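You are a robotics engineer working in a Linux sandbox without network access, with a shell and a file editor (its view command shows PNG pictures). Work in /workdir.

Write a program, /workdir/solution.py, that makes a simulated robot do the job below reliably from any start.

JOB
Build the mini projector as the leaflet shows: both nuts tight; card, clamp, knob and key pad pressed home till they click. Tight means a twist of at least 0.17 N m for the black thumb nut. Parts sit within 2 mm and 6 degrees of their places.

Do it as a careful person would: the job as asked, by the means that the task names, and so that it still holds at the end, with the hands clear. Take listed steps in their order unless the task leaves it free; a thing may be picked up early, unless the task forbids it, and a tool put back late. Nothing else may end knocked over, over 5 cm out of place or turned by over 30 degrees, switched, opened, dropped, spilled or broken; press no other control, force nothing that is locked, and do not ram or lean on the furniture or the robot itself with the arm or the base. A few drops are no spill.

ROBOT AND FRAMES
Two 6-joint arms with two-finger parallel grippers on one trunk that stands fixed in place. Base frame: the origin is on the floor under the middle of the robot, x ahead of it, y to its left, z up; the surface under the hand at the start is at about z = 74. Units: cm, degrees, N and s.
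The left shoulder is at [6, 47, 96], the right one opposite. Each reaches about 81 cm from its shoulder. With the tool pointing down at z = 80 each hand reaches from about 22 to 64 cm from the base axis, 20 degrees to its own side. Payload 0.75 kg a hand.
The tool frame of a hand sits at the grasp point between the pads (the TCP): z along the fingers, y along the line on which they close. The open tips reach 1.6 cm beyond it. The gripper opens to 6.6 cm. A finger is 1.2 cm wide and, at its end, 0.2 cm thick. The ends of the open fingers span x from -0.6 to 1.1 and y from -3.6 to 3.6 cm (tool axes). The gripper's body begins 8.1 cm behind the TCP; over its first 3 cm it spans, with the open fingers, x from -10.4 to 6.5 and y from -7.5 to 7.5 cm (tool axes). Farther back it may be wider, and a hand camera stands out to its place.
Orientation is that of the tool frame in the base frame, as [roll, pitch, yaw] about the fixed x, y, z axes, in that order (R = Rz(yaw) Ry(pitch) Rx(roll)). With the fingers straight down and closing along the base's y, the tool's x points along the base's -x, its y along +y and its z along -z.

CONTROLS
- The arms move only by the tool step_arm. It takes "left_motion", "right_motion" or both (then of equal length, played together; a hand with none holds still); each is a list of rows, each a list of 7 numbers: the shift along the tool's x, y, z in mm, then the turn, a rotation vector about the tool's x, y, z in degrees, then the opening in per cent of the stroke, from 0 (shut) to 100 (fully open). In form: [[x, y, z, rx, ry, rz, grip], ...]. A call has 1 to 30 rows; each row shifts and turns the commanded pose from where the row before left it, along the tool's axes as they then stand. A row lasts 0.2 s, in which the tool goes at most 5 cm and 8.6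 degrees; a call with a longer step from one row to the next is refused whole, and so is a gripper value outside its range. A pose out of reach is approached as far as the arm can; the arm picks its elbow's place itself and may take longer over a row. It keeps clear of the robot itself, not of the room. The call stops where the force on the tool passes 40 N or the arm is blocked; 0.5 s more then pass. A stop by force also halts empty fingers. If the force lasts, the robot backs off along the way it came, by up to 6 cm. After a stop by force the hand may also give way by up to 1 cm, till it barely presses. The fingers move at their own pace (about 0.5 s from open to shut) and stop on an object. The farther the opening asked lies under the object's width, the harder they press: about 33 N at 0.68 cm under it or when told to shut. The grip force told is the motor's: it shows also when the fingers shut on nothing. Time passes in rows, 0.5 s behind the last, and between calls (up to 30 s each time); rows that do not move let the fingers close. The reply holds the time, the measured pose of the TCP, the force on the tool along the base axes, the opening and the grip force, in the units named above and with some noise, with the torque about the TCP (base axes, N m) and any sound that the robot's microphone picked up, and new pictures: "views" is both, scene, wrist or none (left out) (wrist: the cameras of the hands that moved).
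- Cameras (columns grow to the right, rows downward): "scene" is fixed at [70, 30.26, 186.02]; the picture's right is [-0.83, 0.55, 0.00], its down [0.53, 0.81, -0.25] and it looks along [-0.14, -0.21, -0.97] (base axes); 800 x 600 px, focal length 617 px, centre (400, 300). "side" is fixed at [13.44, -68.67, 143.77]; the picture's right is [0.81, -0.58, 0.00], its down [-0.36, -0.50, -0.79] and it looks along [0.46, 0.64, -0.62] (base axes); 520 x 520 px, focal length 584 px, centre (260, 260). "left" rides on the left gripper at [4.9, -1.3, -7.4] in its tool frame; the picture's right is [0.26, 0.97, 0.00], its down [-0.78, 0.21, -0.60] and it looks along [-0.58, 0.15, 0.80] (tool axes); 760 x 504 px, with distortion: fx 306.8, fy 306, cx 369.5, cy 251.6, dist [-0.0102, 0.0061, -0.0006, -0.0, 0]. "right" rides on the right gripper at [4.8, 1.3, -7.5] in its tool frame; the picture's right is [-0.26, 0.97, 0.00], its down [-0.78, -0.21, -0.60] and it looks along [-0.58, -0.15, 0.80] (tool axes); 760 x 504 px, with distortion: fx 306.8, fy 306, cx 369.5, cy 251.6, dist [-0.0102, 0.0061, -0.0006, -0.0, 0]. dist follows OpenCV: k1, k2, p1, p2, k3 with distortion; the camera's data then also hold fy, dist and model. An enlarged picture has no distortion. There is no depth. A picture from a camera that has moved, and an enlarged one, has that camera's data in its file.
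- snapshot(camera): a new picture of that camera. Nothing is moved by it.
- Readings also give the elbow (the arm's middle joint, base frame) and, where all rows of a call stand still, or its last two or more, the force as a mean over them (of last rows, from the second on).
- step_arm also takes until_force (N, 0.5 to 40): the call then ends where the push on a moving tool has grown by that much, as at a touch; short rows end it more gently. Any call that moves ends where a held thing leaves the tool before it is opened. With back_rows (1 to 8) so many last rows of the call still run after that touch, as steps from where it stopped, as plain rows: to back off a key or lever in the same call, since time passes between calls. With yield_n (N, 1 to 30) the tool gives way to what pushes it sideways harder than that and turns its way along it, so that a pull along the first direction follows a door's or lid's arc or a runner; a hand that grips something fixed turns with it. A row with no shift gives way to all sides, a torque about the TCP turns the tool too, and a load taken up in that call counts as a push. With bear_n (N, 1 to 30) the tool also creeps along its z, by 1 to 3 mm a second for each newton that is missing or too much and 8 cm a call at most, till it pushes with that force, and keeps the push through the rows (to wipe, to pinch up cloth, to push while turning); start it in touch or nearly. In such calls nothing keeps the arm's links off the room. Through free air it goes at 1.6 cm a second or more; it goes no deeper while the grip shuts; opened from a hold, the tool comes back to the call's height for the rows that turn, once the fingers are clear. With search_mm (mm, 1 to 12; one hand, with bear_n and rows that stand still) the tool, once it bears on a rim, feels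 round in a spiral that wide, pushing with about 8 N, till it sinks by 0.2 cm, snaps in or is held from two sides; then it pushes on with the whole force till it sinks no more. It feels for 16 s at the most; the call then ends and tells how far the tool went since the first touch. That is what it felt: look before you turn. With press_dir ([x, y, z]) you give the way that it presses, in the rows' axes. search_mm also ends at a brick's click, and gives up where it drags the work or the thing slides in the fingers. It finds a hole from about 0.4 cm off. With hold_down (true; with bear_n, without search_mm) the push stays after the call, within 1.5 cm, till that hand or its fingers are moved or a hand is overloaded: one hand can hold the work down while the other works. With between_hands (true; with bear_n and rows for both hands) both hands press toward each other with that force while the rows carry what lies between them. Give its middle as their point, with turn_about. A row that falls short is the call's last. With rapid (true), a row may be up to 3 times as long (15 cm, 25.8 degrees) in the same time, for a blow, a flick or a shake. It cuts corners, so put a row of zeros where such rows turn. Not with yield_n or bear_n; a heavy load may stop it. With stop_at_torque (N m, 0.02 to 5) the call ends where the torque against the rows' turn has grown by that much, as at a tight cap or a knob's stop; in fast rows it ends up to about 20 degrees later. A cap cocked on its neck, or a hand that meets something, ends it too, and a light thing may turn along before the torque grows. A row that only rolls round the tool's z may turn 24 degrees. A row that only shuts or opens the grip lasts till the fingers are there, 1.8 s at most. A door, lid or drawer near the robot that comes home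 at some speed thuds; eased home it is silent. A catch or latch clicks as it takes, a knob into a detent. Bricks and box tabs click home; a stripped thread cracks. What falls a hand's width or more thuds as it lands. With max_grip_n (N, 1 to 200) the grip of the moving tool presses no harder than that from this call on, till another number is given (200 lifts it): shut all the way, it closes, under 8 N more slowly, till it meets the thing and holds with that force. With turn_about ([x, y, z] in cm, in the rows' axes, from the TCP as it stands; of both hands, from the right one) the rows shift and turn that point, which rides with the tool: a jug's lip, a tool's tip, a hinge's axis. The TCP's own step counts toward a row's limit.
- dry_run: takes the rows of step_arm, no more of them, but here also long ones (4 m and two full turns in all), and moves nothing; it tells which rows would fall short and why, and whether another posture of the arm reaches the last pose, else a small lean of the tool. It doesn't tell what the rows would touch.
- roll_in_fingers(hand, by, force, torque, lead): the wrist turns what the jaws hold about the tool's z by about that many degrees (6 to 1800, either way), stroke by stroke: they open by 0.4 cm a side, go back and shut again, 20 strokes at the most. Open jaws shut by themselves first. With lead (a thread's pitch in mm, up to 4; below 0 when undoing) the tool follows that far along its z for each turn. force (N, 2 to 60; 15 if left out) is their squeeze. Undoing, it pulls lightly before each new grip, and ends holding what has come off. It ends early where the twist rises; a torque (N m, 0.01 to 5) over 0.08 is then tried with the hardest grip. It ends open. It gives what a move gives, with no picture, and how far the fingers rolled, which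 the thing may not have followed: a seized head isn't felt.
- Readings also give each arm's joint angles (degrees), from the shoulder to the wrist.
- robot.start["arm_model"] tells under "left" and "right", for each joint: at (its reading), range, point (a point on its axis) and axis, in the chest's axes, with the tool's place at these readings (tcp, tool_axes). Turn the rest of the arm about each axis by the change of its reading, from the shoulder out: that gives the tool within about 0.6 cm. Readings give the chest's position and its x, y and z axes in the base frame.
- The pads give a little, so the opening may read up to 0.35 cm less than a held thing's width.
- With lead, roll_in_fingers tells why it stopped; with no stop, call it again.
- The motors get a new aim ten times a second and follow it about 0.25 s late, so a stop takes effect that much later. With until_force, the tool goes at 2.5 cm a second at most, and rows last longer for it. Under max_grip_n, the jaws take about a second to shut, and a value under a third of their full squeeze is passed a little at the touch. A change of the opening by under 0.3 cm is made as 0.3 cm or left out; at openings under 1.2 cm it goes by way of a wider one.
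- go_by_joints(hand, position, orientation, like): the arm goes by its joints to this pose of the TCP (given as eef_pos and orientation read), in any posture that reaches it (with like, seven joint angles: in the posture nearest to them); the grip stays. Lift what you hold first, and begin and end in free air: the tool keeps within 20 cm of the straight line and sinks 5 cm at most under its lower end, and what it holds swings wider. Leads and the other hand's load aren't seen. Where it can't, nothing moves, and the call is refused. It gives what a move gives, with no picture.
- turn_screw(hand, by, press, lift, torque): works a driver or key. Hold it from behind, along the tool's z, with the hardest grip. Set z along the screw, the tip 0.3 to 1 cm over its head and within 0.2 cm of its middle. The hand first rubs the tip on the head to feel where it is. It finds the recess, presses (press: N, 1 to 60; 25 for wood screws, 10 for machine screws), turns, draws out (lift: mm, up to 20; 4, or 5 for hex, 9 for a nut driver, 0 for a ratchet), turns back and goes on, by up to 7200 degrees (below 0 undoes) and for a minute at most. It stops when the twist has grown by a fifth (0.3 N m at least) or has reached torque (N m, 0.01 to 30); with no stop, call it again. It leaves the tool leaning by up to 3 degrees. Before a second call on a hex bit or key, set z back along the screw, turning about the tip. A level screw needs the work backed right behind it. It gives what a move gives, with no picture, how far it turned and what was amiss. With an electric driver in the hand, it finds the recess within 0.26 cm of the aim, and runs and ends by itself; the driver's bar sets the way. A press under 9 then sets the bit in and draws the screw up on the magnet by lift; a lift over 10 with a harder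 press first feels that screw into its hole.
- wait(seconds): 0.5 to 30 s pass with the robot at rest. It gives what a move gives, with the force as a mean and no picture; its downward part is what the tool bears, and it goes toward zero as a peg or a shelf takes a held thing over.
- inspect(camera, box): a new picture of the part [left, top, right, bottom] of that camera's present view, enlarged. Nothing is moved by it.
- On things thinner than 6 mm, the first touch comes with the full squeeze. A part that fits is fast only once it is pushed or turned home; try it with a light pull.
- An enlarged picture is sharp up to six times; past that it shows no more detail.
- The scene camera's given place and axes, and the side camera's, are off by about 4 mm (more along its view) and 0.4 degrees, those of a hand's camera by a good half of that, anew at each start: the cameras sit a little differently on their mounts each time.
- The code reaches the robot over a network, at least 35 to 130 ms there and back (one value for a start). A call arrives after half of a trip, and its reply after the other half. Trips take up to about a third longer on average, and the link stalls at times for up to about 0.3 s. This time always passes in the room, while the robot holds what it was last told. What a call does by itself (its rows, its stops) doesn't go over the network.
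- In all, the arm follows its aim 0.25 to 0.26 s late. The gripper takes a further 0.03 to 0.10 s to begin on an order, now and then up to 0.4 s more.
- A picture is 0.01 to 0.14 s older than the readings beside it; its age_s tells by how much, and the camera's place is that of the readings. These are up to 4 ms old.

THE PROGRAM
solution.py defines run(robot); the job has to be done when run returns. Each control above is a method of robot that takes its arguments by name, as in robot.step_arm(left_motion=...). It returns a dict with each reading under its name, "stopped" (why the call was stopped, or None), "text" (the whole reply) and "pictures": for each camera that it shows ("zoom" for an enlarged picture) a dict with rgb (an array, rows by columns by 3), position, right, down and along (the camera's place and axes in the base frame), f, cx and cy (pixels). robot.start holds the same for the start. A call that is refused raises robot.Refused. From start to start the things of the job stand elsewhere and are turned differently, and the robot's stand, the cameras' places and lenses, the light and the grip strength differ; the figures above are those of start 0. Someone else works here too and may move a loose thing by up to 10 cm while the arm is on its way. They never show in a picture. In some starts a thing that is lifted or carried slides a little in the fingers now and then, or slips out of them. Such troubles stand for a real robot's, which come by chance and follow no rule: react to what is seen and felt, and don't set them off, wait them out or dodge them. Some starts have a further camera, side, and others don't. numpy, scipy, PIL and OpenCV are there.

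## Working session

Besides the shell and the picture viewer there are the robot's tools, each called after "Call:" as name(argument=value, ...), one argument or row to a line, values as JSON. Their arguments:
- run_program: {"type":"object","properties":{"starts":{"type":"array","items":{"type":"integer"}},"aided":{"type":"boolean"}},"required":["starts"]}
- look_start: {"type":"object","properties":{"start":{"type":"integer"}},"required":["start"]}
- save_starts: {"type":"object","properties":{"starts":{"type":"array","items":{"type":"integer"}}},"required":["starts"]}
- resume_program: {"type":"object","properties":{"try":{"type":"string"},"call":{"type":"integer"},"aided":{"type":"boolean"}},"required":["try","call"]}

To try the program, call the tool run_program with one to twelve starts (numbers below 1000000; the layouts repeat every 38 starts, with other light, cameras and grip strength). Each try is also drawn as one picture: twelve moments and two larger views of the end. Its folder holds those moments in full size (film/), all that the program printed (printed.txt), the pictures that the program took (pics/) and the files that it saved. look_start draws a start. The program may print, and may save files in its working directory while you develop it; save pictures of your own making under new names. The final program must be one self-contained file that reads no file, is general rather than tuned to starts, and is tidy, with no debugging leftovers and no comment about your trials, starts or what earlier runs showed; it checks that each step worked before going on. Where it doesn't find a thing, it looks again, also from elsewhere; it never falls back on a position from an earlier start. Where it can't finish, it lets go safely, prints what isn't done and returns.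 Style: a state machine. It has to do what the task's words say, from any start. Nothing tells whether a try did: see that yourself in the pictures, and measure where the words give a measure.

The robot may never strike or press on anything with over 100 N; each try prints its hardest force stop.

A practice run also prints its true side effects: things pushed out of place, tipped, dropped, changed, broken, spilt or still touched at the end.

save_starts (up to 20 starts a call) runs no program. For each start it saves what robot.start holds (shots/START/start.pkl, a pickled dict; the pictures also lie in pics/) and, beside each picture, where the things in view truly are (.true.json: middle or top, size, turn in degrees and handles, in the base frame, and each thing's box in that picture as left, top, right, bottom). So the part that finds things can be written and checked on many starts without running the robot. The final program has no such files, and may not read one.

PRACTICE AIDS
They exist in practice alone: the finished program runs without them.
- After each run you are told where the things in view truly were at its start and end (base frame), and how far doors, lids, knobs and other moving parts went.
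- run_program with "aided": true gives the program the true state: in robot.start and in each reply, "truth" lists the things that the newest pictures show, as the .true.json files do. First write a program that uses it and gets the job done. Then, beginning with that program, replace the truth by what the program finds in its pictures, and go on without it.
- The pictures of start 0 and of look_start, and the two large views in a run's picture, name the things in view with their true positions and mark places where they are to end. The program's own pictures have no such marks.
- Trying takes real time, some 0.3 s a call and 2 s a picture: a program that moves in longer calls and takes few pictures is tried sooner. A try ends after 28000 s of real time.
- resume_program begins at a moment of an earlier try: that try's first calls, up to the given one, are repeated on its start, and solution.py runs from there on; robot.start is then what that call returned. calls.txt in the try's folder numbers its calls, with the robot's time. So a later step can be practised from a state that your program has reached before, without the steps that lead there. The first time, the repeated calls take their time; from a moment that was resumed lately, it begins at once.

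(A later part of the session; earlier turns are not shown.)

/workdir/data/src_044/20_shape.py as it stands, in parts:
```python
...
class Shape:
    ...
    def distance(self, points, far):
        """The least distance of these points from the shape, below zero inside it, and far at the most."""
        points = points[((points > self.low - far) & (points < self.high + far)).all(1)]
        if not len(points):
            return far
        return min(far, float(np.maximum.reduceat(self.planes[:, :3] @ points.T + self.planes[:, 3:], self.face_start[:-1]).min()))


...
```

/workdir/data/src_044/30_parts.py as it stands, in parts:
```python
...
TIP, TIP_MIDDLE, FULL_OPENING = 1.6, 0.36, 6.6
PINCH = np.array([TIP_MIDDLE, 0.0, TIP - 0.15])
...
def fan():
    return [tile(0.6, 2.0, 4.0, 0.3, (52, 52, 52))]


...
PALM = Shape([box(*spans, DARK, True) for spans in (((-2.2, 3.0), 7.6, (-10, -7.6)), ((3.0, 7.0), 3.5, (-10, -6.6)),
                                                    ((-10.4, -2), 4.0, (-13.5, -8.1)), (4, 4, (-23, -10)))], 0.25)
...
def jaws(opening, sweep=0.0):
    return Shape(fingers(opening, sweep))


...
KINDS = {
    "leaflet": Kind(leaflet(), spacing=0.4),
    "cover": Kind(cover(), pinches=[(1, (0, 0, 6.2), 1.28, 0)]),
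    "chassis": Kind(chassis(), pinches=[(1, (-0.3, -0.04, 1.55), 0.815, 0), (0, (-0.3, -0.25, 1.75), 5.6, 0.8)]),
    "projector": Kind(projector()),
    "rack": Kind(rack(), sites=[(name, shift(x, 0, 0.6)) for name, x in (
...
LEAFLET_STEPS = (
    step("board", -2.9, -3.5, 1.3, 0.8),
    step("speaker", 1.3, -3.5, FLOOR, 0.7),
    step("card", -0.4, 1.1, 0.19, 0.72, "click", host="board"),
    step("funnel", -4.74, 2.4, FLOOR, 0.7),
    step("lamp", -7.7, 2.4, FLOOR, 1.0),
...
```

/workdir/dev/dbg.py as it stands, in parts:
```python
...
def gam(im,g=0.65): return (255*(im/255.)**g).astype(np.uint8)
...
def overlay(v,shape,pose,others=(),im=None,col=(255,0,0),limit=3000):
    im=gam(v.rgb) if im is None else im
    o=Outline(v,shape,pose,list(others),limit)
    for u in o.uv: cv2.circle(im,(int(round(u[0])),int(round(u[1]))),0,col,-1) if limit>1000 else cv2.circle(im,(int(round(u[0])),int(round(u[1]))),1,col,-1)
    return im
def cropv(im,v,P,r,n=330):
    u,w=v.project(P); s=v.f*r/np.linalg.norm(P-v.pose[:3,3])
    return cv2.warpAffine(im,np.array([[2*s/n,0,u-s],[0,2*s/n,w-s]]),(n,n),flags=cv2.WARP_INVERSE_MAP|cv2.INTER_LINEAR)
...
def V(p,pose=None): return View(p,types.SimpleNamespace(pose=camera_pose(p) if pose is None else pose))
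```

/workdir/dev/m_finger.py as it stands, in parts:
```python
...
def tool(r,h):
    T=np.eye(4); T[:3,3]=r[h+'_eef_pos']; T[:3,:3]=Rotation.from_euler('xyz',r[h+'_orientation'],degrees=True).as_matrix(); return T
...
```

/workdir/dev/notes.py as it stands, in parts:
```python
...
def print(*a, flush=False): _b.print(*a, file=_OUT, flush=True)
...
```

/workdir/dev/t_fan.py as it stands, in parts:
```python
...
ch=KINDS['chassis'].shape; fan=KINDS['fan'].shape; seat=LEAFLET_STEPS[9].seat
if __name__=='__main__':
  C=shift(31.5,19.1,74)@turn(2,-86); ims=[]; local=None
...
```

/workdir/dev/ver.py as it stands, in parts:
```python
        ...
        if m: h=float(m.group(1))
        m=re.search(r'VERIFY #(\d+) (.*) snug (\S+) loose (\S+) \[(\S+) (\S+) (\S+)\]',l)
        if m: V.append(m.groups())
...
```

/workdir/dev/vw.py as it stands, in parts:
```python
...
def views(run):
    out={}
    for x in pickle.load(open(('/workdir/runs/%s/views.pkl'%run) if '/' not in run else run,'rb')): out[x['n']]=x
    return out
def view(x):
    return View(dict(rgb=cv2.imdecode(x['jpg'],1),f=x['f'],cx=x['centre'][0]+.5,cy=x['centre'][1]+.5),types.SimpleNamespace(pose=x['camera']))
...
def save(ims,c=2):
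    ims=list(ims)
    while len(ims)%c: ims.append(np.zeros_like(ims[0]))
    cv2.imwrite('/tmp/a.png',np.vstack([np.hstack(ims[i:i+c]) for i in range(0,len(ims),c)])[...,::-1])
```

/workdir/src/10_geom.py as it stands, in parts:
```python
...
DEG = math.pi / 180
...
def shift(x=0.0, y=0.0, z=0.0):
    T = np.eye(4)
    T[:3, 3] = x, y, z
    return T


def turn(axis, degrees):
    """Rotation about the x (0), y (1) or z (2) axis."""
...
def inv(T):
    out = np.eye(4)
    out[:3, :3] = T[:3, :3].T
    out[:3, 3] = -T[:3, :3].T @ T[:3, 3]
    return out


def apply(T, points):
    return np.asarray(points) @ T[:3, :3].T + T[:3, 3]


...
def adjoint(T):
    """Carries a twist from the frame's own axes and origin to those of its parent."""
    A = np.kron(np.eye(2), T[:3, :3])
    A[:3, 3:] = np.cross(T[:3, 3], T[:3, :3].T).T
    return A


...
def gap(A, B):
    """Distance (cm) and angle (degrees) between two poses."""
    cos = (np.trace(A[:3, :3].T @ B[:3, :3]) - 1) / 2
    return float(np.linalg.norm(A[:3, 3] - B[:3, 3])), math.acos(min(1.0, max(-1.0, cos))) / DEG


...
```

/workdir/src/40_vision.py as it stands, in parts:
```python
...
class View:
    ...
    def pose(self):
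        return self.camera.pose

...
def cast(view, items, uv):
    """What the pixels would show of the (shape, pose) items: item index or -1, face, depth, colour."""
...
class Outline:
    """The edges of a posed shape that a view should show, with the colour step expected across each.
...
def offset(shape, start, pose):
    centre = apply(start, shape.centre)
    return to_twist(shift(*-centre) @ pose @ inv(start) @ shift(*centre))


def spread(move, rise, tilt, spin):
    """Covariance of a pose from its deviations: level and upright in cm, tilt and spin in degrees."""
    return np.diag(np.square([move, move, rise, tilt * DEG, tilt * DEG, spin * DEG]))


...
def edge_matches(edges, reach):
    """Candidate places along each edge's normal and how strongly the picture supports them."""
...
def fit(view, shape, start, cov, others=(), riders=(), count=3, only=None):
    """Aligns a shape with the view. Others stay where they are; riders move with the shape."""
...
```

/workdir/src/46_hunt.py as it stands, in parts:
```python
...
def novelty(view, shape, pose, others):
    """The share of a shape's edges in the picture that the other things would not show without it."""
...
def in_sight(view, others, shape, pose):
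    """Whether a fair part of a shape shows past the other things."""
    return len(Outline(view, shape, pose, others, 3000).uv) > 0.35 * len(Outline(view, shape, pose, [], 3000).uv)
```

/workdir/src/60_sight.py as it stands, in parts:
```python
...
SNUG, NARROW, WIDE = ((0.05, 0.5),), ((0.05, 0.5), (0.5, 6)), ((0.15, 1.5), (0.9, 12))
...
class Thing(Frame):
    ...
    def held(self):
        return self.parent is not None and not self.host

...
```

View /tmp/s.png

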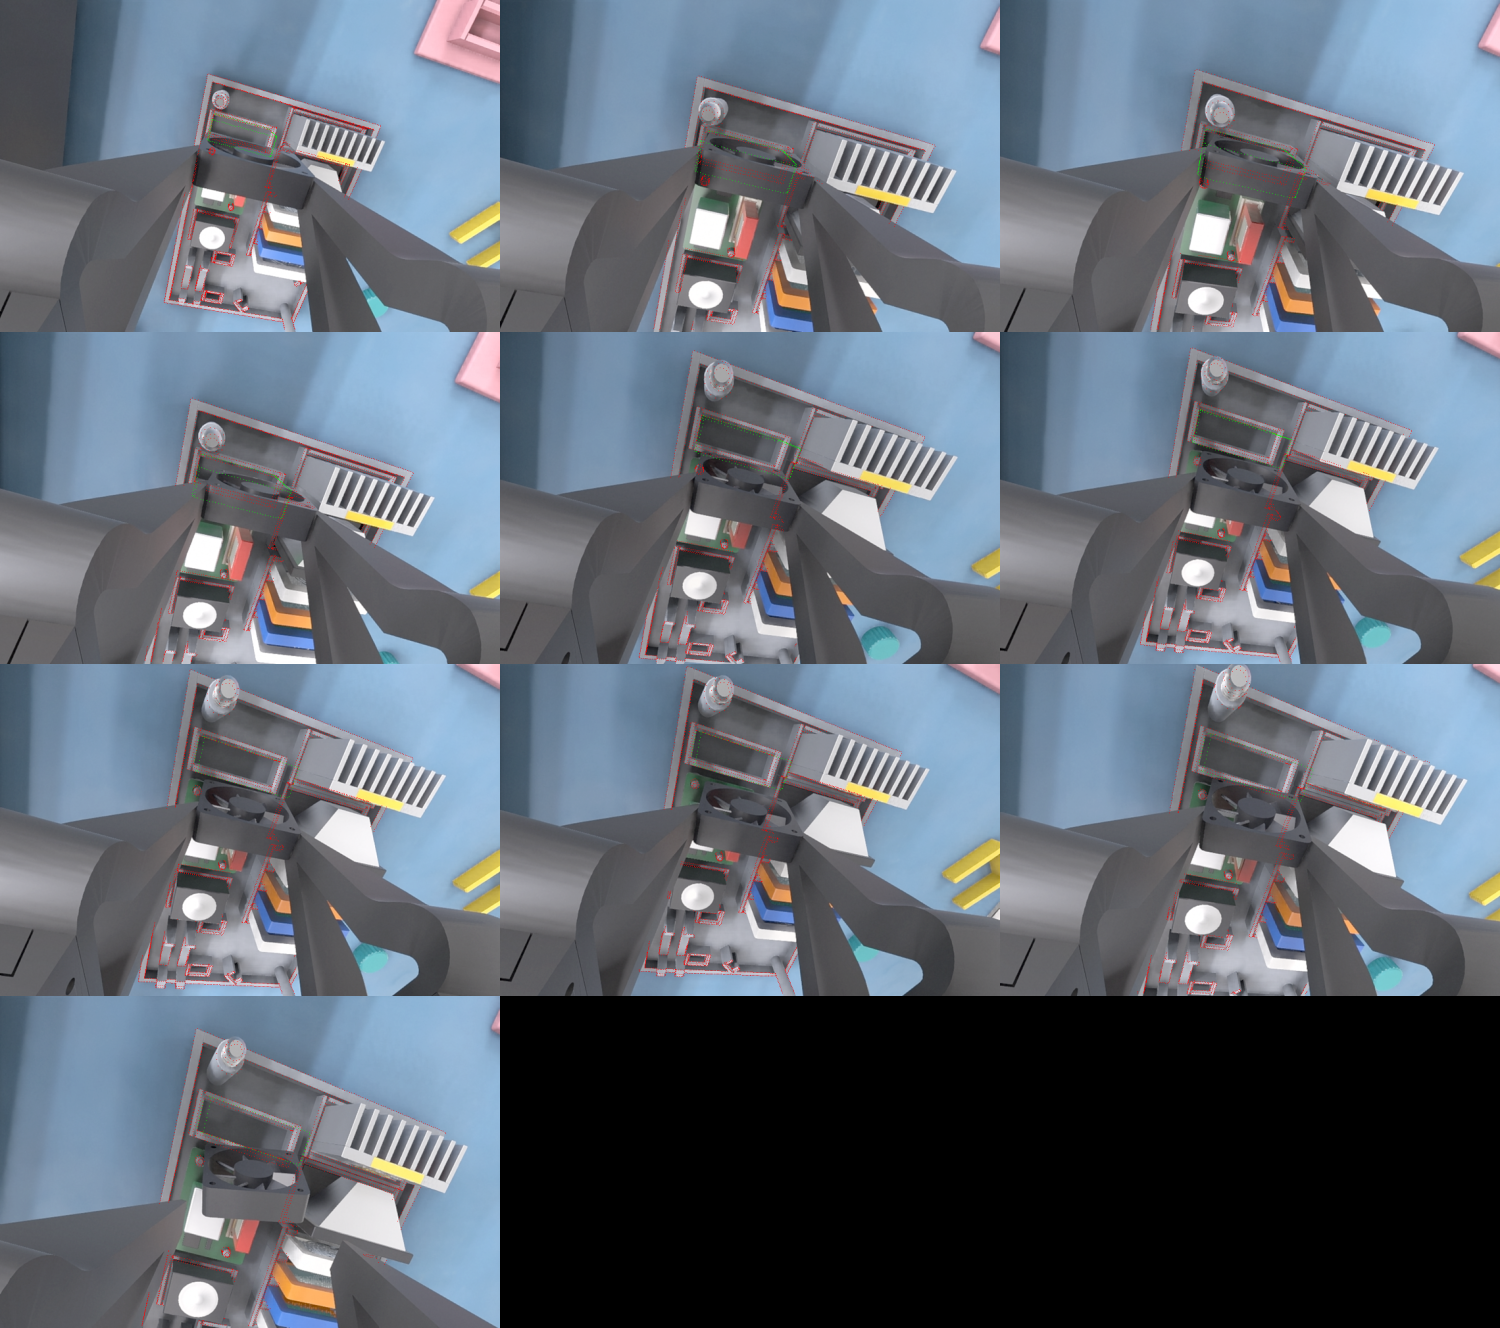

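```bash
cd /workdir/dev; export OMP_NUM_THREADS=1 OPENBLAS_NUM_THREADS=1; sed -n 86,150p ../src/46_hunt.py | cut -c1-200; sed -n 107,138p ../src/40_vision.py; cat > t_fan2.py <<'E'
from t_fan import *
C=shift(32.2,18.6,73.8)@turn(2,-86); ims=[]; local=None
for n in (323,325,333,335,343,345,352,354,363):
    v=vw(D%n); tool=v.pose@inv(mount); hand=[(jaws(3.9),tool),(PALM,tool)]
    if local is None: local=inv(tool)@C@shift(0,0,11.4-3.0)@seat
    C=fit(v,ch,C,spread(0.3,0.3,1,1),hand+[(fan,tool@local)],riders).pose
    others=hand+[(ch,C)]+[(s,C@T) for s,T in riders]; P=tool@local; out=[]; im=gam(v.rgb)
    for (move,spin),col in zip(NARROW+((0.8,30),),((0,255,0),(255,255,0),(255,0,0))):
        pivot=adjoint(shift(*-apply(P,fan.centre))@tool@shift(*PINCH))
        free=pivot@np.diag(np.square([move,move/3,move,spin*DEG/3,spin*DEG,spin*DEG/3]))@pivot.T+spread(.08,.08,1,1)*(4 if n==323 else 1)
        f=fit(v,fan,P,free,others); out.append(f); overlay(v,fan,f.pose,others,im=im,col=col,limit=300)
    print(n,' | '.join('%.2f pinch %s tilt %.0f'%(f.merit,apply(inv(f.pose)@tool,PINCH).round(2),math.asin((inv(tool)@f.pose)[0,2])/DEG) for f in out))
    local=inv(tool)@out[0].pose
    ims.append(cropv(im,v,apply(P,fan.centre),4.5,400))
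cv2.imwrite('/tmp/s.png',np.vstack([np.hstack(ims[i:i+3]) for i in range(0,len(ims),3)])[...,::-1])
E
python t_fan2.py
```

```text
    return pose


def novelty(view, shape, pose, others):
    """The share of a shape's edges in the picture that the other things would not show without it."""
    edges = Outline(view, shape, pose, others, 300)
    if len(edges.uv) < 8:
        return 0.0
    shown = edges.weight * edge_matches(edges, 2.0)[1].max(1)
    across = (1.0 + 0.07 * edges.scale[:, None]) * edges.normal
    owner, face, _, _ = cast(view, others, np.vstack([edges.uv - across, edges.uv + across]))
    return shown @ np.equal(*(10000 * owner + face).reshape(2, -1)) / (shown.sum() + 1e-6)


def rating(view, shape, found, others):
    """How far a fit can be believed: by its own edges and colours, by nothing odd showing just round it,
    and by its neither floating nor sinking into anything."""
    room = clearance(shape, found.pose, others + [TABLE_TOP], 2.0)
    width = int(0.12 * view.scale_at(apply(found.pose, shape.centre))) + 1
    rows, columns = np.nonzero(silhouette(view, [(shape, found.pose)], 4 * width) & ~silhouette(view, [(shape, found.pose)], width))
    rows, columns = np.array([rows, columns])[:, thin(len(rows), 500)]
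    bare = cast(view, others, np.c_[columns, rows].astype(float))[0] < 0
    spill = (bare & (np.linalg.norm(view.departure[rows, columns, 1:], axis=1) > 0.19)).sum() / max(1, bare.sum(), 0.4 * len(bare))
    colours, own = likeness(view, shape, found.pose, others), min(1.0, 0.15 + 2 * novelty(view, shape, found.pose, others))
    apart = np.interp(spill, (0, 0.15, 0.3, 0.6), (1, 0.7, 0.7, 0.2))
    return found.merit * own * apart * (0.6 + 0.4 * colours) / math.hypot(1, max(0.0, abs(room) - 0.25) / 0.5)


def suspects(view, kind, others, centre, reach, count=20):
    """The ways in which a part may lie within reach (cm) of a place, as (rating, fit), the best first.
    With nothing near enough to prop it up, it lies flat on the table."""
    shape, eye, found = kind.shape, view.pose[:3, 3], []
    for pose in sightings(view, kind, others, centre, reach, count):
        pose = landed(shape, pose, eye, others)
        propped = clearance(shape, pose, others, 0.5) < 0.5
        if not propped:
            pose = landed(shape, kind.levelled(pose), eye, [])
        ray = np.r_[unit(apply(pose, shape.centre) - eye), 0, 0, 0]
        depth = (0.3 if propped else 0.03) * np.outer(ray, ray)
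        tried = fit(view, shape, pose, spread(0.2, 0.2, 8 if propped else 1, 8) + depth, others, count=1)
        if tried.merit > 0.1:
            tried.cov = tried.cov + depth
            found.append((rating(view, shape, tried, others), tried))
    return distinct(kind, found)


def distinct(kind, rated):
    """The (rating, fit) pairs that do not look like a better one, the best first."""
    kept = []
    for value, found in sorted(rated, key=lambda pair: -pair[0]):
        if value > 0 and not any(kind.alike(found.pose @ guise, other.pose, 0.4) for _, other in kept for guise in kind.guises):
            kept.append((value, found))
    return kept


def cross_check(looks, shape, found):
    """A fit improved in each of several looks (view, other things) in turn, and its rating in them all."""
    ratings = []
    for view, others in looks * 2:
        tried = fit(view, shape, found.pose, 1.5 * found.cov + spread(0.1, 0.1, 1, 2), others, count=2)
        found = found if tried.cov is None else tried
        ratings.append(rating(view, shape, found, others) if found is tried else 0.0)
    return np.mean(ratings[len(looks):]), found



def cast(view, items, uv):
    """What the pixels would show of the (shape, pose) items: item index or -1, face, depth, colour."""
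    rays = np.c_[(uv - view.centre) / view.f, np.ones(len(uv))].astype(np.float32)
    depth, owner, face = np.full(len(uv), np.inf, np.float32), np.full(len(uv), -1), np.zeros(len(uv), int)
    if not len(uv):
        return owner, face, depth, np.zeros((0, 3))
    u, v = np.ascontiguousarray(uv.T)
    to_camera = inv(view.pose)
    for k, (shape, pose) in enumerate(items):
        T = to_camera @ pose
        local = apply(T, shape.vertices)
        corners, starts = view.pixels(local), shape.vertex_start[:-1]
        lows, highs = np.minimum.reduceat(corners, starts), np.maximum.reduceat(corners, starts)
        seen = (np.maximum.reduceat(local[:, 2], starts) > 0.1) & (lows < uv.max(0)).all(1) & (highs > uv.min(0)).all(1)
        normals = (shape.planes[:, :3] @ T[:3, :3].T).astype(np.float32)
        outside = (shape.planes[:, 3] - normals @ T[:3, 3]).astype(np.float32)
        for s in np.flatnonzero(seen):
            index = np.flatnonzero((u >= lows[s, 0]) & (u <= highs[s, 0]) & (v >= lows[s, 1]) & (v <= highs[s, 1]))
            if not len(index):
                continue
            a, b = shape.face_start[s], shape.face_start[s + 1]
            slope = normals[a:b] @ rays[index].T
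            reach = -outside[a:b, None] / np.where(slope == 0, 1e-9, slope)
            entry = np.where(slope < 0, reach, -np.inf)
            near = entry.max(0)
            hit = (near < np.where(slope < 0, np.inf, reach).min(0)) & (near > 0) & (near < depth[index] - 1e-3)
            index = index[hit]
            depth[index], owner[index], face[index] = near[hit], k, a + entry[:, hit].argmax(0)
    colour = np.tile(np.array(CLOTH, float), (len(uv), 1))
    for k, (shape, pose) in enumerate(items):
        faces = face[owner == k]
323 0.39 pinch [ 0.09 -0.09  3.15] tilt 14 | 0.48 pinch [ 1.31 -0.12  3.92] tilt 2 | 0.39 pinch [ 0.09 -0.09  3.3 ] tilt 10
325 0.29 pinch [ 0.09 -0.04  3.24] tilt 12 | 0.33 pinch [ 0.06 -0.09  3.33] tilt 12 | 0.47 pinch [ 1.77 -0.32  1.74] tilt 12
333 0.38 pinch [ 0.1  -0.05  3.22] tilt 11 | 0.39 pinch [0.17 0.08 2.97] tilt 11 | 0.37 pinch [ 0.06 -0.07  3.27] tilt 10
335 0.30 pinch [ 0.1  -0.03  3.17] tilt 14 | 0.34 pinch [0.14 0.05 3.  ] tilt 15 | 0.44 pinch [1.99 0.4  2.75] tilt 10
343 0.23 pinch [ 0.04 -0.1   3.05] tilt 12 | 0.40 pinch [ 0.09 -0.08  3.16] tilt 4 | 0.34 pinch [ 0.15 -0.11  2.88] tilt 9
345 0.30 pinch [ 0.03 -0.11  3.03] tilt 13 | 0.44 pinch [ 0.13 -0.05  3.11] tilt 1 | 0.33 pinch [-0.32 -0.2   4.11] tilt 17
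352 0.29 pinch [ 0.05 -0.11  3.  ] tilt 11 | 0.41 pinch [ 0.38 -0.03  2.6 ] tilt 3 | 0.19 pinch [ 0.83 -0.12  4.74] tilt 8
354 0.28 pinch [ 0.12 -0.11  2.92] tilt 8 | 0.34 pinch [ 0.19 -0.1   3.08] tilt -5 | 0.39 pinch [0.34 0.04 2.86] tilt -4
363 0.27 pinch [ 0.02 -0.1   2.97] tilt 7 | 0.39 pinch [-0.33 -0.16  3.72] tilt 17 | 0.14 pinch [ 0.4  -0.06  3.87] tilt 7
```

View /tmp/s.png

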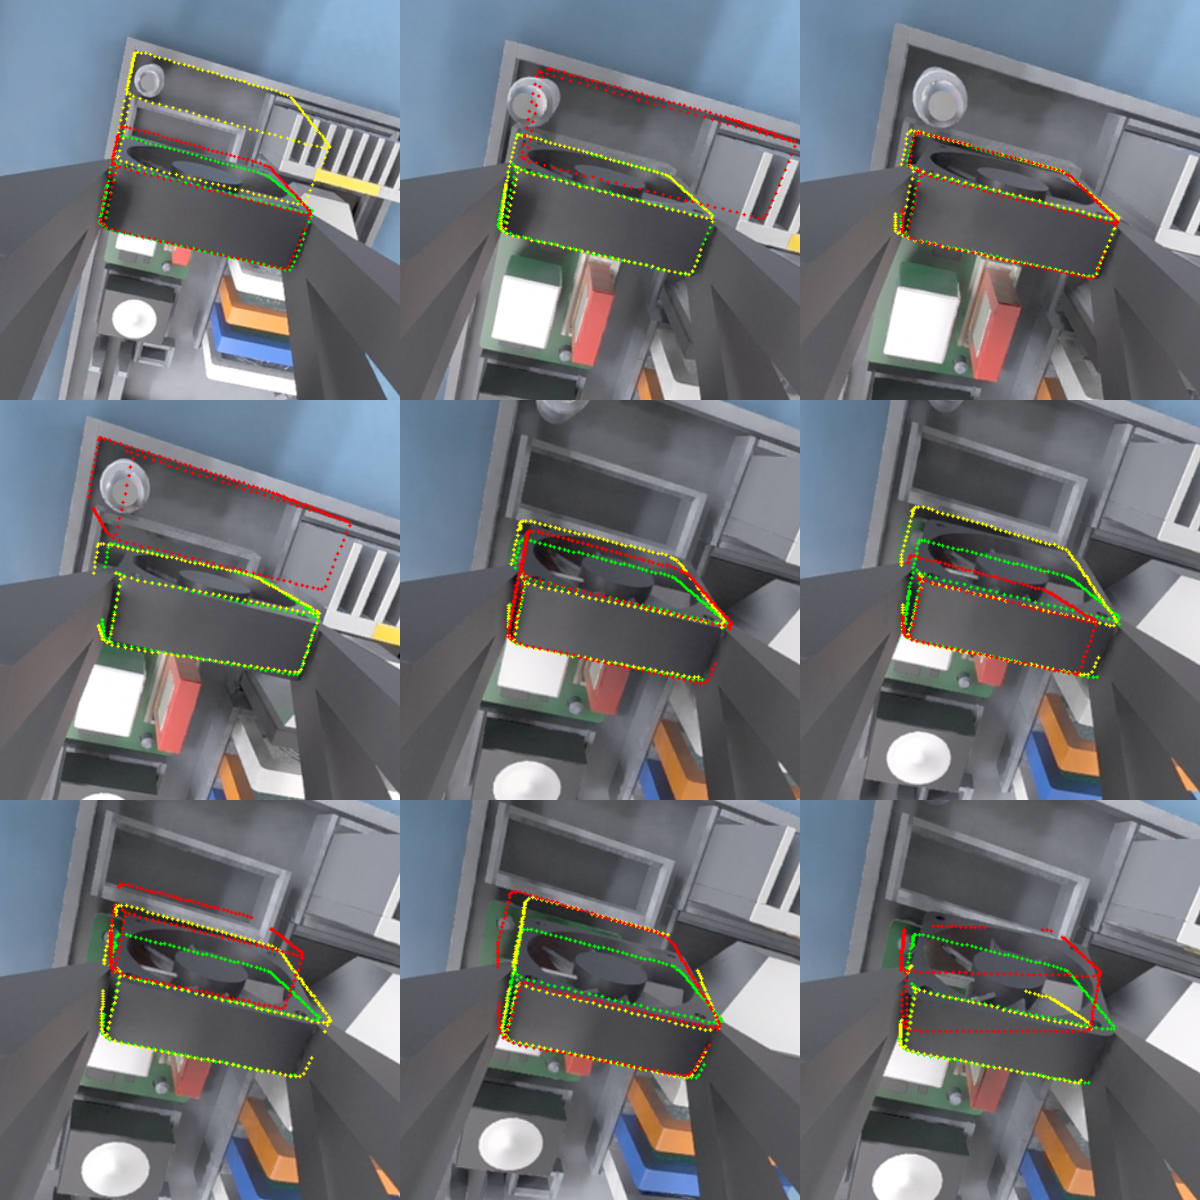

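```bash
cd /workdir/dev; export OMP_NUM_THREADS=1 OPENBLAS_NUM_THREADS=1; sed -n 55,72p notes.py | cut -c1-700; sed -n 84,96p notes.py | cut -c1-330; cat vw.py | cut -c1-250; ls -la ../runs/04[0246]*/views.pkl | awk '{s+=$5} END{print NR, s/1e6}'; grep -n "def clearance" -A14 ../src/*.py | cut -c1-200
```

```text
def _keep(n, t, v, F):
    if _opt('VIEWS'):
        w = _J[0].world; same = [x for x in _VIEWS if x['id'] == id(v) and x['call'] == _CALLS[0]]
        _VIEWS.append(dict(n=n, id=id(v), call=_CALLS[0], jpg=same[0]['jpg'] if same else cv2.imencode('.jpg', v.rgb, [1, 94, cv2.IMWRITE_JPEG_SAMPLING_FACTOR, 0x111111])[1], f=v.f, centre=v.centre, camera=v.pose, name=t.name, pose=t.pose,
                       parent=type(t.parent).__name__, doubt=w.doubt(v.camera, t, t.shape) if hasattr(v.camera, 'sway') else None, fit=F.pose, merit=F.merit, truth=_TRUTH[0], others=[(_ref(s), T) for s, T in w.occluders(v, t)], riders=[(x.name, inv(t.pose) @ x.pose) for x in w.riders(t)]))
_LAST = {}
def _moved(truth):
    job = _J[0]
    for x in truth:
        c = np.array(x['centre']); old = _LAST.setdefault(x['name'], [])
        if old and min(np.linalg.norm(c - o) for o in old) > 0.45 and not (job and job.holding and _TN.get(job.thing.name, '#') in x['name']):
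            print('   TRUTH c%d %s %s -> %s tilt %s yaw %s' % (_CALLS[0], x['name'], _f(min(old, key=lambda o: np.linalg.norm(c - o)), 1), _f(c, 1), x.get('tilt'), x.get('yaw')))
    for name in {x['name'] for x in truth}:
        if not (job and job.holding and _TN.get(job.thing.name, '#') in name): _LAST[name] = [np.array(x['centre']) for x in truth if x['name'] == name] + (_LAST[name][:3] if 'groov' in name else [])
def note(kind, *a):
    if kind != 'servo' and _SERVO: print('   servo', ' '.join(_SERVO)); _SERVO.clear()
    if kind == 'state':
        job = _J[0] = a[0]
        print('   see #%d %s %.2f d=%s %s' % (n, t.name, F.merit, _f(d[:3] * 10, 1), _f(d[3:] / DEG, 1)), '' if tr is None else 'err ' + _f(10 * (apply(F.pose, t.shape.centre) - tr), 0))
        _keep(n, t, v, F)
    elif kind == 'rivals':
        t, v, R = a; tr = [x for x in _TRUTH[0] if _TN.get(t.name, '#') in x['name']]; tr = min(tr, key=lambda x: np.linalg.norm(np.array(x['centre']) - t.centre), default={})
        n = _shot('%s rivals' % t.name, v, t.shape, R[0][1].pose if R else t.pose); _keep(n, t, v, R[0][1] if R else Fit(t.pose))
        if _VIEWS: _VIEWS[-1]['rivals'] = [(m, f.pose) for m, f in R]
        print('   RIVALS #%d %s' % (n, t.name), ' '.join('r%d:%.2f' % (t.kind.rest_near(f.pose)[0], m) for m, f in R[:4]), _f(apply(R[0][1].pose, t.shape.centre), 1) if R else '', '| tilt %.0f true' % (math.acos(np.clip(R[0][1].pose[2, 2], -1, 1)) / DEG if R else -1), tr.get('tilt'), tr.get('centre'))
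    elif kind == 'fingers': print('   fingers %.2f' % a[2].merit, _f(to_twist(inv(a[0].pose) @ a[2].pose)[:3]))
    elif kind == 'enter': print('   enter %s %.2f' % (a[0], a[3]), _f(a[2].pose[:2, 3], 1), round(heading(a[2].pose)))
    elif kind == 'bench': print('   bench %.1f -> %.1f' % a)
    elif kind == 'servo': _SERVO.append(_f(a[1] * 10, 1))
    elif kind == 'plan':
        print('   plan', a[0].thing.name, ' + '.join('%s w%.1f%s lean%.0f->(%.0f,%.0f)%.0f' % (l.hand, l.grip.width, '~' if l.grip.span > l.grip.width else '', math.acos(min(1, -(a[0].thing.pose @ l.grip.pose)[2, 2])) / DEG, *l.goal[:2, 3], math.acos(min(1, -(l.goal @ l.grip.pose)[2, 2])) / DEG) for l in a[1]))
from dbg import *
def shape_of(r): return KINDS[r].shape if r in KINDS else jaws(r[1]) if isinstance(r,tuple) else globals()[r]
def views(run):
    out={}
    for x in pickle.load(open(('/workdir/runs/%s/views.pkl'%run) if '/' not in run else run,'rb')): out[x['n']]=x
    return out
def view(x):
    return View(dict(rgb=cv2.imdecode(x['jpg'],1),f=x['f'],cx=x['centre'][0]+.5,cy=x['centre'][1]+.5),types.SimpleNamespace(pose=x['camera']))
def others(x): return [(shape_of(r),T) for r,T in x['others']]
def riders(x): return [(shape_of(r),T) for r,T in x['riders']]
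def save(ims,c=2):
    ims=list(ims)
    while len(ims)%c: ims.append(np.zeros_like(ims[0]))
    cv2.imwrite('/tmp/a.png',np.vstack([np.hstack(ims[i:i+c]) for i in range(0,len(ims),c)])[...,::-1])
39 637.219
../src/20_shape.py:101:def clearance(shape, pose, items, far=1.0):
../src/20_shape.py-102-    """How close a posed shape comes to the (shape, pose) items."""
../src/20_shape.py-103-    centre = apply(pose, shape.centre)
../src/20_shape.py-104-    for other, place in items:
../src/20_shape.py-105-        if np.linalg.norm(apply(place, other.centre) - centre) < shape.radius + other.radius + far:
../src/20_shape.py-106-            T = inv(place) @ pose
../src/20_shape.py-107-            far = min(far, other.distance(apply(T, shape.wire), max(far, 0)), shape.distance(apply(inv(T), other.wire), max(far, 0)))
../src/20_shape.py-108-    return far
```

```bash
cd /workdir/dev; export OMP_NUM_THREADS=1 OPENBLAS_NUM_THREADS=1; sed -n 74,84p notes.py | cut -c1-260 | grep -n "verify" ; grep -n "'verify'" -A3 notes.py | cut -c1-420; sed -n 86,100p ../src/20_shape.py; sed -n 162,181p ../src/30_parts.py | cut -c1-200; cat > t_held.py <<'E'
from vw import *
import sys,glob
def tool_of(x):
    c=[(np.linalg.norm(T[:3,3]-x['camera'][:3,3]),r,T) for r,T in x['others'] if isinstance(r,tuple)]
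    _,r,T=min(c,key=lambda e:e[0]); return r[1],T
rows=[]
for f in sorted(glob.glob('/workdir/runs/04[0246]_*/views.pkl')):
    run=f.split('/')[-2]
    for n,x in views(run).items():
        if x['parent']=='Frame' and 'rivals' not in x:
            sh=KINDS[x['name']].shape; op,T=tool_of(x); v=view(x); o=others(x)
            L=inv(x['fit'])@T
            touch=max(sh.distance(apply(L,[(TIP_MIDDLE+a,s*op/2,z) for a in(-.25,0,.25) for z in (TIP,TIP-.4)]),3) for s in (1,-1))
            d=offset(sh,x['pose'],x['fit'])
            rows.append((run,n,x['name'],x['merit'],touch,novelty(v,sh,x['fit'],o),np.linalg.norm(d[:3]),np.linalg.norm(d[3:])/DEG))
pickle.dump(rows,open('/tmp/held.pkl','wb'))
for name in dict.fromkeys(r[2] for r in rows):
    a=np.array([r[3:] for r in rows if r[2]==name])
    print('%-13s n%4d merit'%(name,len(a)),np.percentile(a[:,0],[0,5,50]).round(2),'touch',np.percentile(a[:,1],[50,95,99,100]).round(2),'nov',np.percentile(a[:,2],[0,2,10,50]).round(2),'jump',np.percentile(a[:,3],[50,95,100]).round(2))
for r in rows:
    if r[4]>.2 or r[5]<.2 or r[6]>.6: print(r[0],r[1],r[2],np.round(r[3:],2))
E
time python t_held.py
```

```text
104:    elif kind == 'verify':
105-        t, v, snug, loose, e = a; n = _shot('%s %.2f' % (t.name, loose.merit), v, t.shape, loose.pose); _keep(n, t, v, loose)
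106-        print('   VERIFY #%d %s snug %.2f loose %.2f %s %s' % (n, t.name, snug.merit, loose.merit, _f(e[:3] * 10, 1), _f(e[3:] / DEG, 1)))
107-    elif kind == 'seated':
        self.links = np.repeat(edges, counts, axis=0)
        self.along = np.concatenate([(np.arange(n) + 0.5) / n for n in counts] + [[]])[:, None]
        a, b = self.vertices[self.links[:, 0]], self.vertices[self.links[:, 1]]
        self.samples, self.tangents = a + self.along * (b - a), unit(b - a)
        self.normals = self.planes[self.links[:, 2:], :3]
        self.smooth = (self.normals[:, 0] * self.normals[:, 1]).sum(1) > 0.88

    def distance(self, points, far):
        """The least distance of these points from the shape, below zero inside it, and far at the most."""
        points = points[((points > self.low - far) & (points < self.high + far)).all(1)]
        if not len(points):
            return far
        return min(far, float(np.maximum.reduceat(self.planes[:, :3] @ points.T + self.planes[:, 3:], self.face_start[:-1]).min()))


    return [box((-20, LEDGE_FRONT), 61.5, (LEDGE_UNDERSIDE, LEDGE_TOP), (60, 60, 62), True)] + [
        disc(7.5, (LEDGE_TOP, 102), DARK, 6, y, 8, True) for y in (47, -47)]


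def fingers(opening, sweep=0.0):
    """The two fingers in the tool frame, with the room they sweep while opening farther."""
    def section(side, z, x, outer):
        return [(a, side * (opening / 2 + b), z) for a in x for b in (0.09 * (TIP - z), outer + sweep / 2)]

    solids = []
    for side in (1, -1):
        waist = section(side, -2.0, (-1.373, 1.565), 1.737)
        root = section(side, -5.0, (-2.8, 2.3), 2.65) + section(side, -7.5, (-2.0, 2.05), 2.65)
        bulge = disc(1.0, sorted((side * (opening / 2 + 0.55), side * (opening / 2 + 2.65))), DARK, sides=12, ghost=True)
        solids += [Solid(section(side, TIP, (-0.143, 0.855), 0.109) + waist, DARK), Solid(waist + root, DARK, True),
                   bulge.moved(shift(1.93, 0, -4.85) @ turn(0, -90))]
    return solids


PALM = Shape([box(*spans, DARK, True) for spans in (((-2.2, 3.0), 7.6, (-10, -7.6)), ((3.0, 7.0), 3.5, (-10, -6.6)),
keypad        n 129 merit [0.41 0.45 0.52] touch [-0.04 -0.02 -0.    0.01] nov [0.46 0.47 0.53 0.67] jump [0.05 0.21 0.38]
nut           n 272 merit [0.18 0.33 0.43] touch [0.   0.06 0.09 0.11] nov [0.44 0.62 0.7  0.79] jump [0.1  0.39 0.63]
chassis       n  71 merit [0.51 0.58 0.66] touch [-0.    0.01  0.01  0.01] nov [0.79 0.81 0.88 0.93] jump [0.02 0.13 0.55]
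board         n 132 merit [0.36 0.41 0.49] touch [-0.04 -0.02 -0.01 -0.  ] nov [0.55 0.56 0.6  0.74] jump [0.04 0.18 0.33]
speaker       n 123 merit [0.45 0.47 0.57] touch [-0.03 -0.01 -0.01  0.  ] nov [0.33 0.41 0.45 0.57] jump [0.04 0.14 0.48]
card          n 112 merit [0.32 0.4  0.53] touch [-0.03 -0.01 -0.    0.08] nov [0.21 0.28 0.35 0.52] jump [0.05 0.19 0.37]
funnel        n 120 merit [0.42 0.46 0.58] touch [-0.02 -0.01  0.    0.  ] nov [0.4  0.41 0.48 0.64] jump [0.03 0.11 0.19]
lamp          n 116 merit [0.41 0.47 0.57] touch [-0.03 -0.02  0.03  0.04] nov [0.43 0.58 0.61 0.68] jump [0.01 0.08 0.33]
orange plate  n 114 merit [0.41 0.49 0.61] touch [-0.04 -0.03 -0.02 -0.02] nov [0.32 0.44 0.58 0.71] jump [0.03 0.12 0.53]
white plate   n 231 merit [0.43 0.5  0.6 ] touch [-0.04 -0.03  0.01  0.1 ] nov [0.33 0.4  0.5  0.75] jump [0.04 0.11 0.48]
blue plate    n 114 merit [0.36 0.41 0.56] touch [-0.04 -0.03 -0.03 -0.02] nov [0.3  0.33 0.4  0.7 ] jump [0.05 0.11 0.35]
fan           n 130 merit [0.22 0.29 0.42] touch [-0.03  0.17  0.19  0.2 ] nov [0.14 0.18 0.33 0.58] jump [0.1  0.23 0.56]
mirror        n 118 merit [0.38 0.46 0.57] touch [-0.04 -0.02 -0.    0.04] nov [0.46 0.67 0.7  0.8 ] jump [0.03 0.12 0.54]
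lens          n 140 merit [0.26 0.32 0.49] touch [-0.04  0.01  0.03  0.03] nov [0.43 0.47 0.54 0.74] jump [0.04 0.29 0.76]
clamp         n 188 merit [0.2  0.36 0.51] touch [-0.04 -0.01  0.07  0.07] nov [0.33 0.41 0.48 0.72] jump [0.05 0.26 1.2 ]
cover         n 189 merit [0.4  0.44 0.55] touch [0.02 0.07 0.1  0.1 ] nov [0.64 0.64 0.71 0.85] jump [0.02 0.18 0.68]
knob          n 112 merit [0.35 0.38 0.45] touch [0.02 0.04 0.05 0.05] nov [0.66 0.68 0.73 0.83] jump [0.1  0.28 0.4 ]
040_start82 165 cover [ 0.53  0.    0.91  0.68 12.37]
040_start83 213 lens [ 0.5  -0.04  0.51  0.76 18.51]
040_start87 153 cover [ 0.5   0.05  0.91  0.68 12.49]
042_start100 218 nut [ 0.28  0.11  0.7   0.63 19.59]
042_start93 182 cover [ 0.55  0.05  0.97  0.62 11.95]
042_start94 168 cover [ 0.41  0.05  0.98  0.62 12.14]
042_start95 114 fan [ 0.43 -0.    0.16  0.11  1.66]
042_start97 165 clamp [ 0.34 -0.08  0.95  1.17 33.53]
042_start97 182 clamp [0.34 0.04 0.92 1.2  3.39]
042_start99 137 fan [ 0.45 -0.02  0.19  0.06  1.48]
044_start101 161 cover [ 0.47  0.1   0.98  0.65 11.28]
044_start108 172 fan [ 0.44 -0.01  0.16  0.06  1.57]
044_start112 111 fan [ 0.44 -0.04  0.14  0.08  0.83]
real	1m12.539s
user	1m4.412s
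sys	0m7.223s
```

```bash
cd /workdir/dev; export OMP_NUM_THREADS=1 OPENBLAS_NUM_THREADS=1; cat > t_bare.py <<'E'
from vw import *
import sys,glob,re
def bare(view,host,hpose,shape,pose,others):
    edges=Outline(view,host,hpose,others,500,only=lambda p:np.linalg.norm(apply(hpose,p)-apply(pose,shape.centre),axis=1)<shape.radius+3)
    if not len(edges.uv): return 0,0
    across=(1.5+0.1*edges.scale[:,None])*edges.normal
    hid=(cast(view,[(shape,pose),(host,hpose)]+others,np.vstack([edges.uv-across,edges.uv+across]))[0]==0).reshape(2,-1).all(0)
    if not hid.any(): return 0,0
    seen=edge_matches(edges,2.5)[1].max(1)
    return (edges.weight*seen)[hid].sum()/(edges.weight[hid].sum()+3), hid.sum()
def rate(v,name,seatpose,o,hostname):
    sh=KINDS[name].shape; hs=KINDS[hostname].shape; hp=next(T for s,T in o if s is hs)
    snug=fit(v,sh,seatpose,spread(.06,.05,1.2,1),o)
    b,n=bare(v,hs,hp,sh,snug.pose,[(s,T) for s,T in o if s is not hs])
    return snug.merit,novelty(v,sh,snug.pose,o),b,n
if __name__=='__main__':
  rows=[]
  for f in sorted(glob.glob('/workdir/runs/04[246]_*/views.pkl')):
    run=f.split('/')[-2]; V=views(run); log=open(f.replace('views.pkl','log.txt')).read()
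    for m in re.finditer(r'VERIFY #(\d+) ',log):
        x=V[int(m.group(1))]; v=view(x); o=others(x); name=x['name']
        if name in('nut','cover','keypad','knob','card','clamp'): continue
        C=next(T for s,T in o if s is KINDS['chassis'].shape)
        steps=[(np.linalg.norm((C@s.seat)[:3,3]-x['pose'][:3,3]),k) for k,s in enumerate(LEAFLET_STEPS) if s.name==name]
        d,k=min(steps)
        seat=min((C@LEAFLET_STEPS[k].seat@t for t in KINDS[name].twins),key=lambda T:gap(T,x['pose'])[1])
        rows.append((run,x['n'],name,1)+rate(v,name,seat,o,'chassis'))
        o2=o+[(KINDS[name].shape,seat)]
        for s in LEAFLET_STEPS[k+1:13]:
            if s.host=='chassis' and s.name!='clamp' and in_sight(v,o2,KINDS[s.name].shape,C@s.seat) and (x['n']+len(s.name))%2:
                rows.append((run,x['n'],s.name,0)+rate(v,s.name,C@s.seat,o2,'chassis'))
  pickle.dump(rows,open('/tmp/bare.pkl','wb'))
  for name in dict.fromkeys(r[2] for r in rows):
    for full in (1,0):
        a=np.array([r[4:] for r in rows if r[2]==name and r[3]==full]); P=lambda c,q:np.percentile(a[:,c],q).round(2)
        if len(a): print('%-13s %s n%4d merit'%(name,'FULL ' if full else 'empty',len(a)),P(0,[0,10,50] if full else [50,90,100]),'nov',P(1,[0,10,50] if full else [50,90,100]),'bare',P(2,[50,90,100] if full else [0,10,50]),'cnt',P(3,[0,50]), '' if full else 'over .25: %d'%(a[:,0]>.25).sum())
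  from t_fan import *
  v=vw(D%367); tool=v.pose@inv(mount); hand=[(jaws(4.6),tool),(PALM,tool)]
  C=fit(v,ch,shift(32.3,18.5,73.8)@turn(2,-86),spread(0.3,0.3,1,1),hand,riders).pose
  print('367',rate(v,'fan',C@seat,hand+[(ch,C)]+[(s,C@T) for s,T in riders],'chassis'))
E
time python t_bare.py
```

```text
board         FULL  n  27 merit [0.43 0.47 0.52] nov [0.86 0.9  0.94] bare [0.07 0.15 0.17] cnt [17. 24.] 
funnel        FULL  n  26 merit [0.48 0.52 0.58] nov [0.45 0.49 0.58] bare [0.04 0.1  0.18] cnt [22.  65.5] 
funnel        empty n  20 merit [0.12 0.32 0.41] nov [0.04 0.17 0.22] bare [0.   0.   0.72] cnt [ 0. 53.] over .25: 5
lens          FULL  n  26 merit [0.36 0.39 0.49] nov [0.35 0.44 0.65] bare [0.14 0.19 0.24] cnt [ 96. 122.] 
lens          empty n  65 merit [0.06 0.16 0.4 ] nov [0.1  0.33 1.  ] bare [0.   0.73 0.85] cnt [ 0. 93.] over .25: 3
speaker       FULL  n  30 merit [0.45 0.47 0.53] nov [0.38 0.44 0.53] bare [0.07 0.12 0.21] cnt [15. 44.] 
speaker       empty n  13 merit [0.11 0.19 0.28] nov [0.23 0.43 0.54] bare [0.71 0.78 0.85] cnt [15. 61.] over .25: 1
white plate   FULL  n  54 merit [0.54 0.65 0.7 ] nov [0.33 0.36 0.63] bare [0.07 0.11 0.16] cnt [22. 59.] 
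white plate   empty n 130 merit [0.1  0.22 0.36] nov [0.09 0.4  1.  ] bare [0.   0.5  0.76] cnt [ 0. 46.] over .25: 3
fan           FULL  n  40 merit [0.3  0.32 0.41] nov [0.03 0.14 0.34] bare [0.05 0.08 0.38] cnt [26.  67.5] 
fan           empty n  61 merit [0.27 0.42 0.6 ] nov [0.03 0.18 0.38] bare [0.   0.55 0.85] cnt [ 0. 69.] over .25: 34
lamp          FULL  n  26 merit [0.49 0.5  0.58] nov [0.49 0.62 0.68] bare [0.18 0.26 0.3 ] cnt [ 54.  118.5] 
lamp          empty n  19 merit [0.1  0.35 0.65] nov [0.06 0.34 0.58] bare [0.63 0.76 0.84] cnt [14. 79.] over .25: 3
orange plate  FULL  n  26 merit [0.5  0.52 0.56] nov [0.47 0.51 0.57] bare [0.04 0.08 0.09] cnt [33.  47.5] 
orange plate  empty n  45 merit [0.02 0.06 0.07] nov [0.22 0.39 1.  ] bare [0.   0.51 0.78] cnt [ 0. 37.] over .25: 0
blue plate    FULL  n  28 merit [0.39 0.43 0.49] nov [0.25 0.27 0.43] bare [0.07 0.15 0.17] cnt [41.  69.5] 
blue plate    empty n  82 merit [0.03 0.12 0.2 ] nov [0.23 0.7  1.  ] bare [0.   0.52 0.78] cnt [ 0. 54.] over .25: 0
mirror        FULL  n  28 merit [0.48 0.51 0.57] nov [0.6  0.62 0.66] bare [0.06 0.1  0.14] cnt [11.  42.5] 
mirror        empty n  74 merit [0.01 0.02 0.04] nov [0.48 0.99 1.  ] bare [0.   0.38 0.77] cnt [ 0.  33.5] over .25: 0
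367 (np.float64(0.4067520753353714), np.float32(0.0133326), np.float32(0.6227552), np.int64(24))
real	2m1.644s
user	1m56.738s
sys	0m3.531s
```

```bash
cd /workdir/dev; export OMP_NUM_THREADS=1 OPENBLAS_NUM_THREADS=1; python - <<'E'
from vw import *
import re
ims=[]
for run in ('044_start101','044_start110','042_start95','044_start108'):
    V=views(run); xs=[x for x in V.values() if x['name']=='fan' and 'rivals' not in x]
    held=[x for x in xs if x['parent']=='Frame']; ver=[x for x in xs if x['parent']=='Thing']
    for x in (held[0],held[-1],ver[0]):
        v=view(x); sh=KINDS['fan'].shape; im=gam(v.rgb,.55)
        c=cropv(im,v,apply(x['fit'],sh.centre),3.3,330); ims.append(c)
save(ims[:12],4)
E
sed -n 14,40p ../src/30_parts.py | cut -c1-170;  sed -n 1,84p ../src/20_shape.py | cut -c1-190
```

```text
def plate_guides(T, slots, half):
    """Two grooved uprights that take plates at these places along x."""
    solids = []
    for side in (T, T @ turn(2, 180)):
        solids.append(wall(half, 0.315, (slots[0] - 0.7, slots[-1] + 0.7), (FLOOR, 2.4), LEAD, GREY).moved(side @ turn(2, 90)))
        for x, s in itertools.product(slots, (1, -1)):
            rib = wall(0.385, 0.315, sorted((s * (half - 0.5), s * half)), (FLOOR, 2.4), LEAD, GREY)
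            solids.append(rib.moved(side @ shift(x) @ turn(2, 90 - 90 * s)))
    return solids


def saddle(T, z, colour):
    """A bar with two horns that holds the lens barrel; z gives its foot, its top and the horns' top."""
    horn = Solid([(x, s * y, h) for x, y, h in ((1.535, 0.3, z[0]), (1.93, 0.3, z[0]), (1.93, 0.3, z[2]),
                                                (1.535, 0.3, z[2] - 0.2), (1.7, 0.3, z[2])) for s in (1, -1)], colour)
    return [box(1.535, 0.3, z[:2], colour).moved(T), horn.moved(T), horn.moved(T @ turn(2, 180))]


def posts():
    solids = []
    for x, y in POSTS:
        solids += [disc(0.43, (FLOOR, 5.9), GREY, x, y, 16), lathe([(0.3, 5.9), (0.3, 6.98), (0.2, 7.1)], STEEL, x, y, 14)]
    return solids




# ---------------------------------------------------------------- solid models

class Solid:
    """A convex body of one colour. A ghost hides what is behind it but offers no edges."""

    def __init__(self, points, colour, ghost=False):
        self.points = np.asarray(points, float)
        self.colour = np.asarray(colour, float)
        self.ghost = ghost

    def moved(self, T):
        return Solid(apply(T, self.points), self.colour, self.ghost)


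def box(x, y, z, colour, ghost=False):
    """A box from its extents: each a (low, high) pair or a half width."""
    spans = [s if np.ndim(s) else (-s, s) for s in (x, y, z)]
    return Solid(list(itertools.product(*spans)), colour, ghost)


def lathe(profile, colour, x=0.0, y=0.0, sides=20, ghost=False):
    """An upright round body from (radius, height) pairs."""
    angles = (np.arange(sides) + 0.5) * 2 * math.pi / sides
    grow = 2 / (1 + math.cos(math.pi / sides))
    return Solid([(x + r * grow * math.cos(a), y + r * grow * math.sin(a), z) for r, z in profile for a in angles],
                 colour, ghost)


def disc(radius, z, colour, x=0.0, y=0.0, sides=20, ghost=False):
    return lathe([(radius, z[0]), (radius, z[1])], colour, x, y, sides, ghost)


def wall(inner, thick, span, z, lead, colour):
    """A wall facing -x at x = inner, with its upper inner edge bevelled by lead = (width, depth)."""
    outline = [(inner, z[0]), (inner + thick, z[0]), (inner + thick, z[1]), (inner + lead[0], z[1]),
               (inner, z[1] - lead[1])]
    return Solid([(x, y, h) for x, h in outline for y in span], colour)


def pocket(T, half_x, half_y, thick, z, lead, colour):
    """Four bevelled walls round a rectangular seat."""
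    ends = wall(half_y, thick, (-half_x - thick, half_x + thick), z, lead, colour)
    sides = wall(half_x, thick, (-half_y, half_y), z, lead, colour)
    return [(ends if angle % 180 else sides).moved(T @ turn(2, angle)) for angle in (0, 90, 180, 270)]


def hull_faces(points):
    """Face planes of a convex hull, and its edges as (vertex, vertex, face, face)."""
    hull = ConvexHull(points)
    _, first, face_of = np.unique(np.round(hull.equations * 2e3), axis=0, return_index=True, return_inverse=True)
    face_of = face_of.ravel()
    edges = []
    for k, (corners, others) in enumerate(zip(hull.simplices, hull.neighbors)):
        for j, other in enumerate(others):
            if other > k and face_of[other] != face_of[k]:
                edges.append((corners[j - 1], corners[j - 2], face_of[k], face_of[other]))
    return hull.equations[first], np.array(edges)


class Shape:
    """Convex solids joined into one rigid model, with points sampled along its edges."""

    def __init__(self, solids, spacing=0.12):
        self.solids = solids
        planes, colours, edges, wire, self.face_start, self.vertex_start = [], [], [], [], [0], [0]
        for solid in solids:
            faces, links = hull_faces(solid.points)
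            wire += [np.linspace(a, b, 2 + int(np.linalg.norm(b - a) / (4 * spacing))) for a, b in solid.points[links[:, :2]]]
            if not solid.ghost:
                edges.append(links + np.repeat([self.vertex_start[-1], self.face_start[-1]], 2))
            planes.append(faces)
            colours.append(np.tile(solid.colour, (len(faces), 1)))
            self.face_start.append(self.face_start[-1] + len(faces))
            self.vertex_start.append(self.vertex_start[-1] + len(solid.points))
        self.planes, self.colours = np.vstack(planes), np.vstack(colours)
        self.vertices = np.vstack([s.points for s in solids])
        self.wire = np.unique(np.vstack(wire).round(2), axis=0)
        self.low, self.high = self.vertices.min(0), self.vertices.max(0)
        self.centre = (self.low + self.high) / 2
        self.radius = float(np.linalg.norm(self.vertices - self.centre, axis=1).max())
        edges = np.vstack(edges) if edges else np.zeros((0, 4), int)
        lengths = np.linalg.norm(self.vertices[edges[:, 1]] - self.vertices[edges[:, 0]], axis=1)
```

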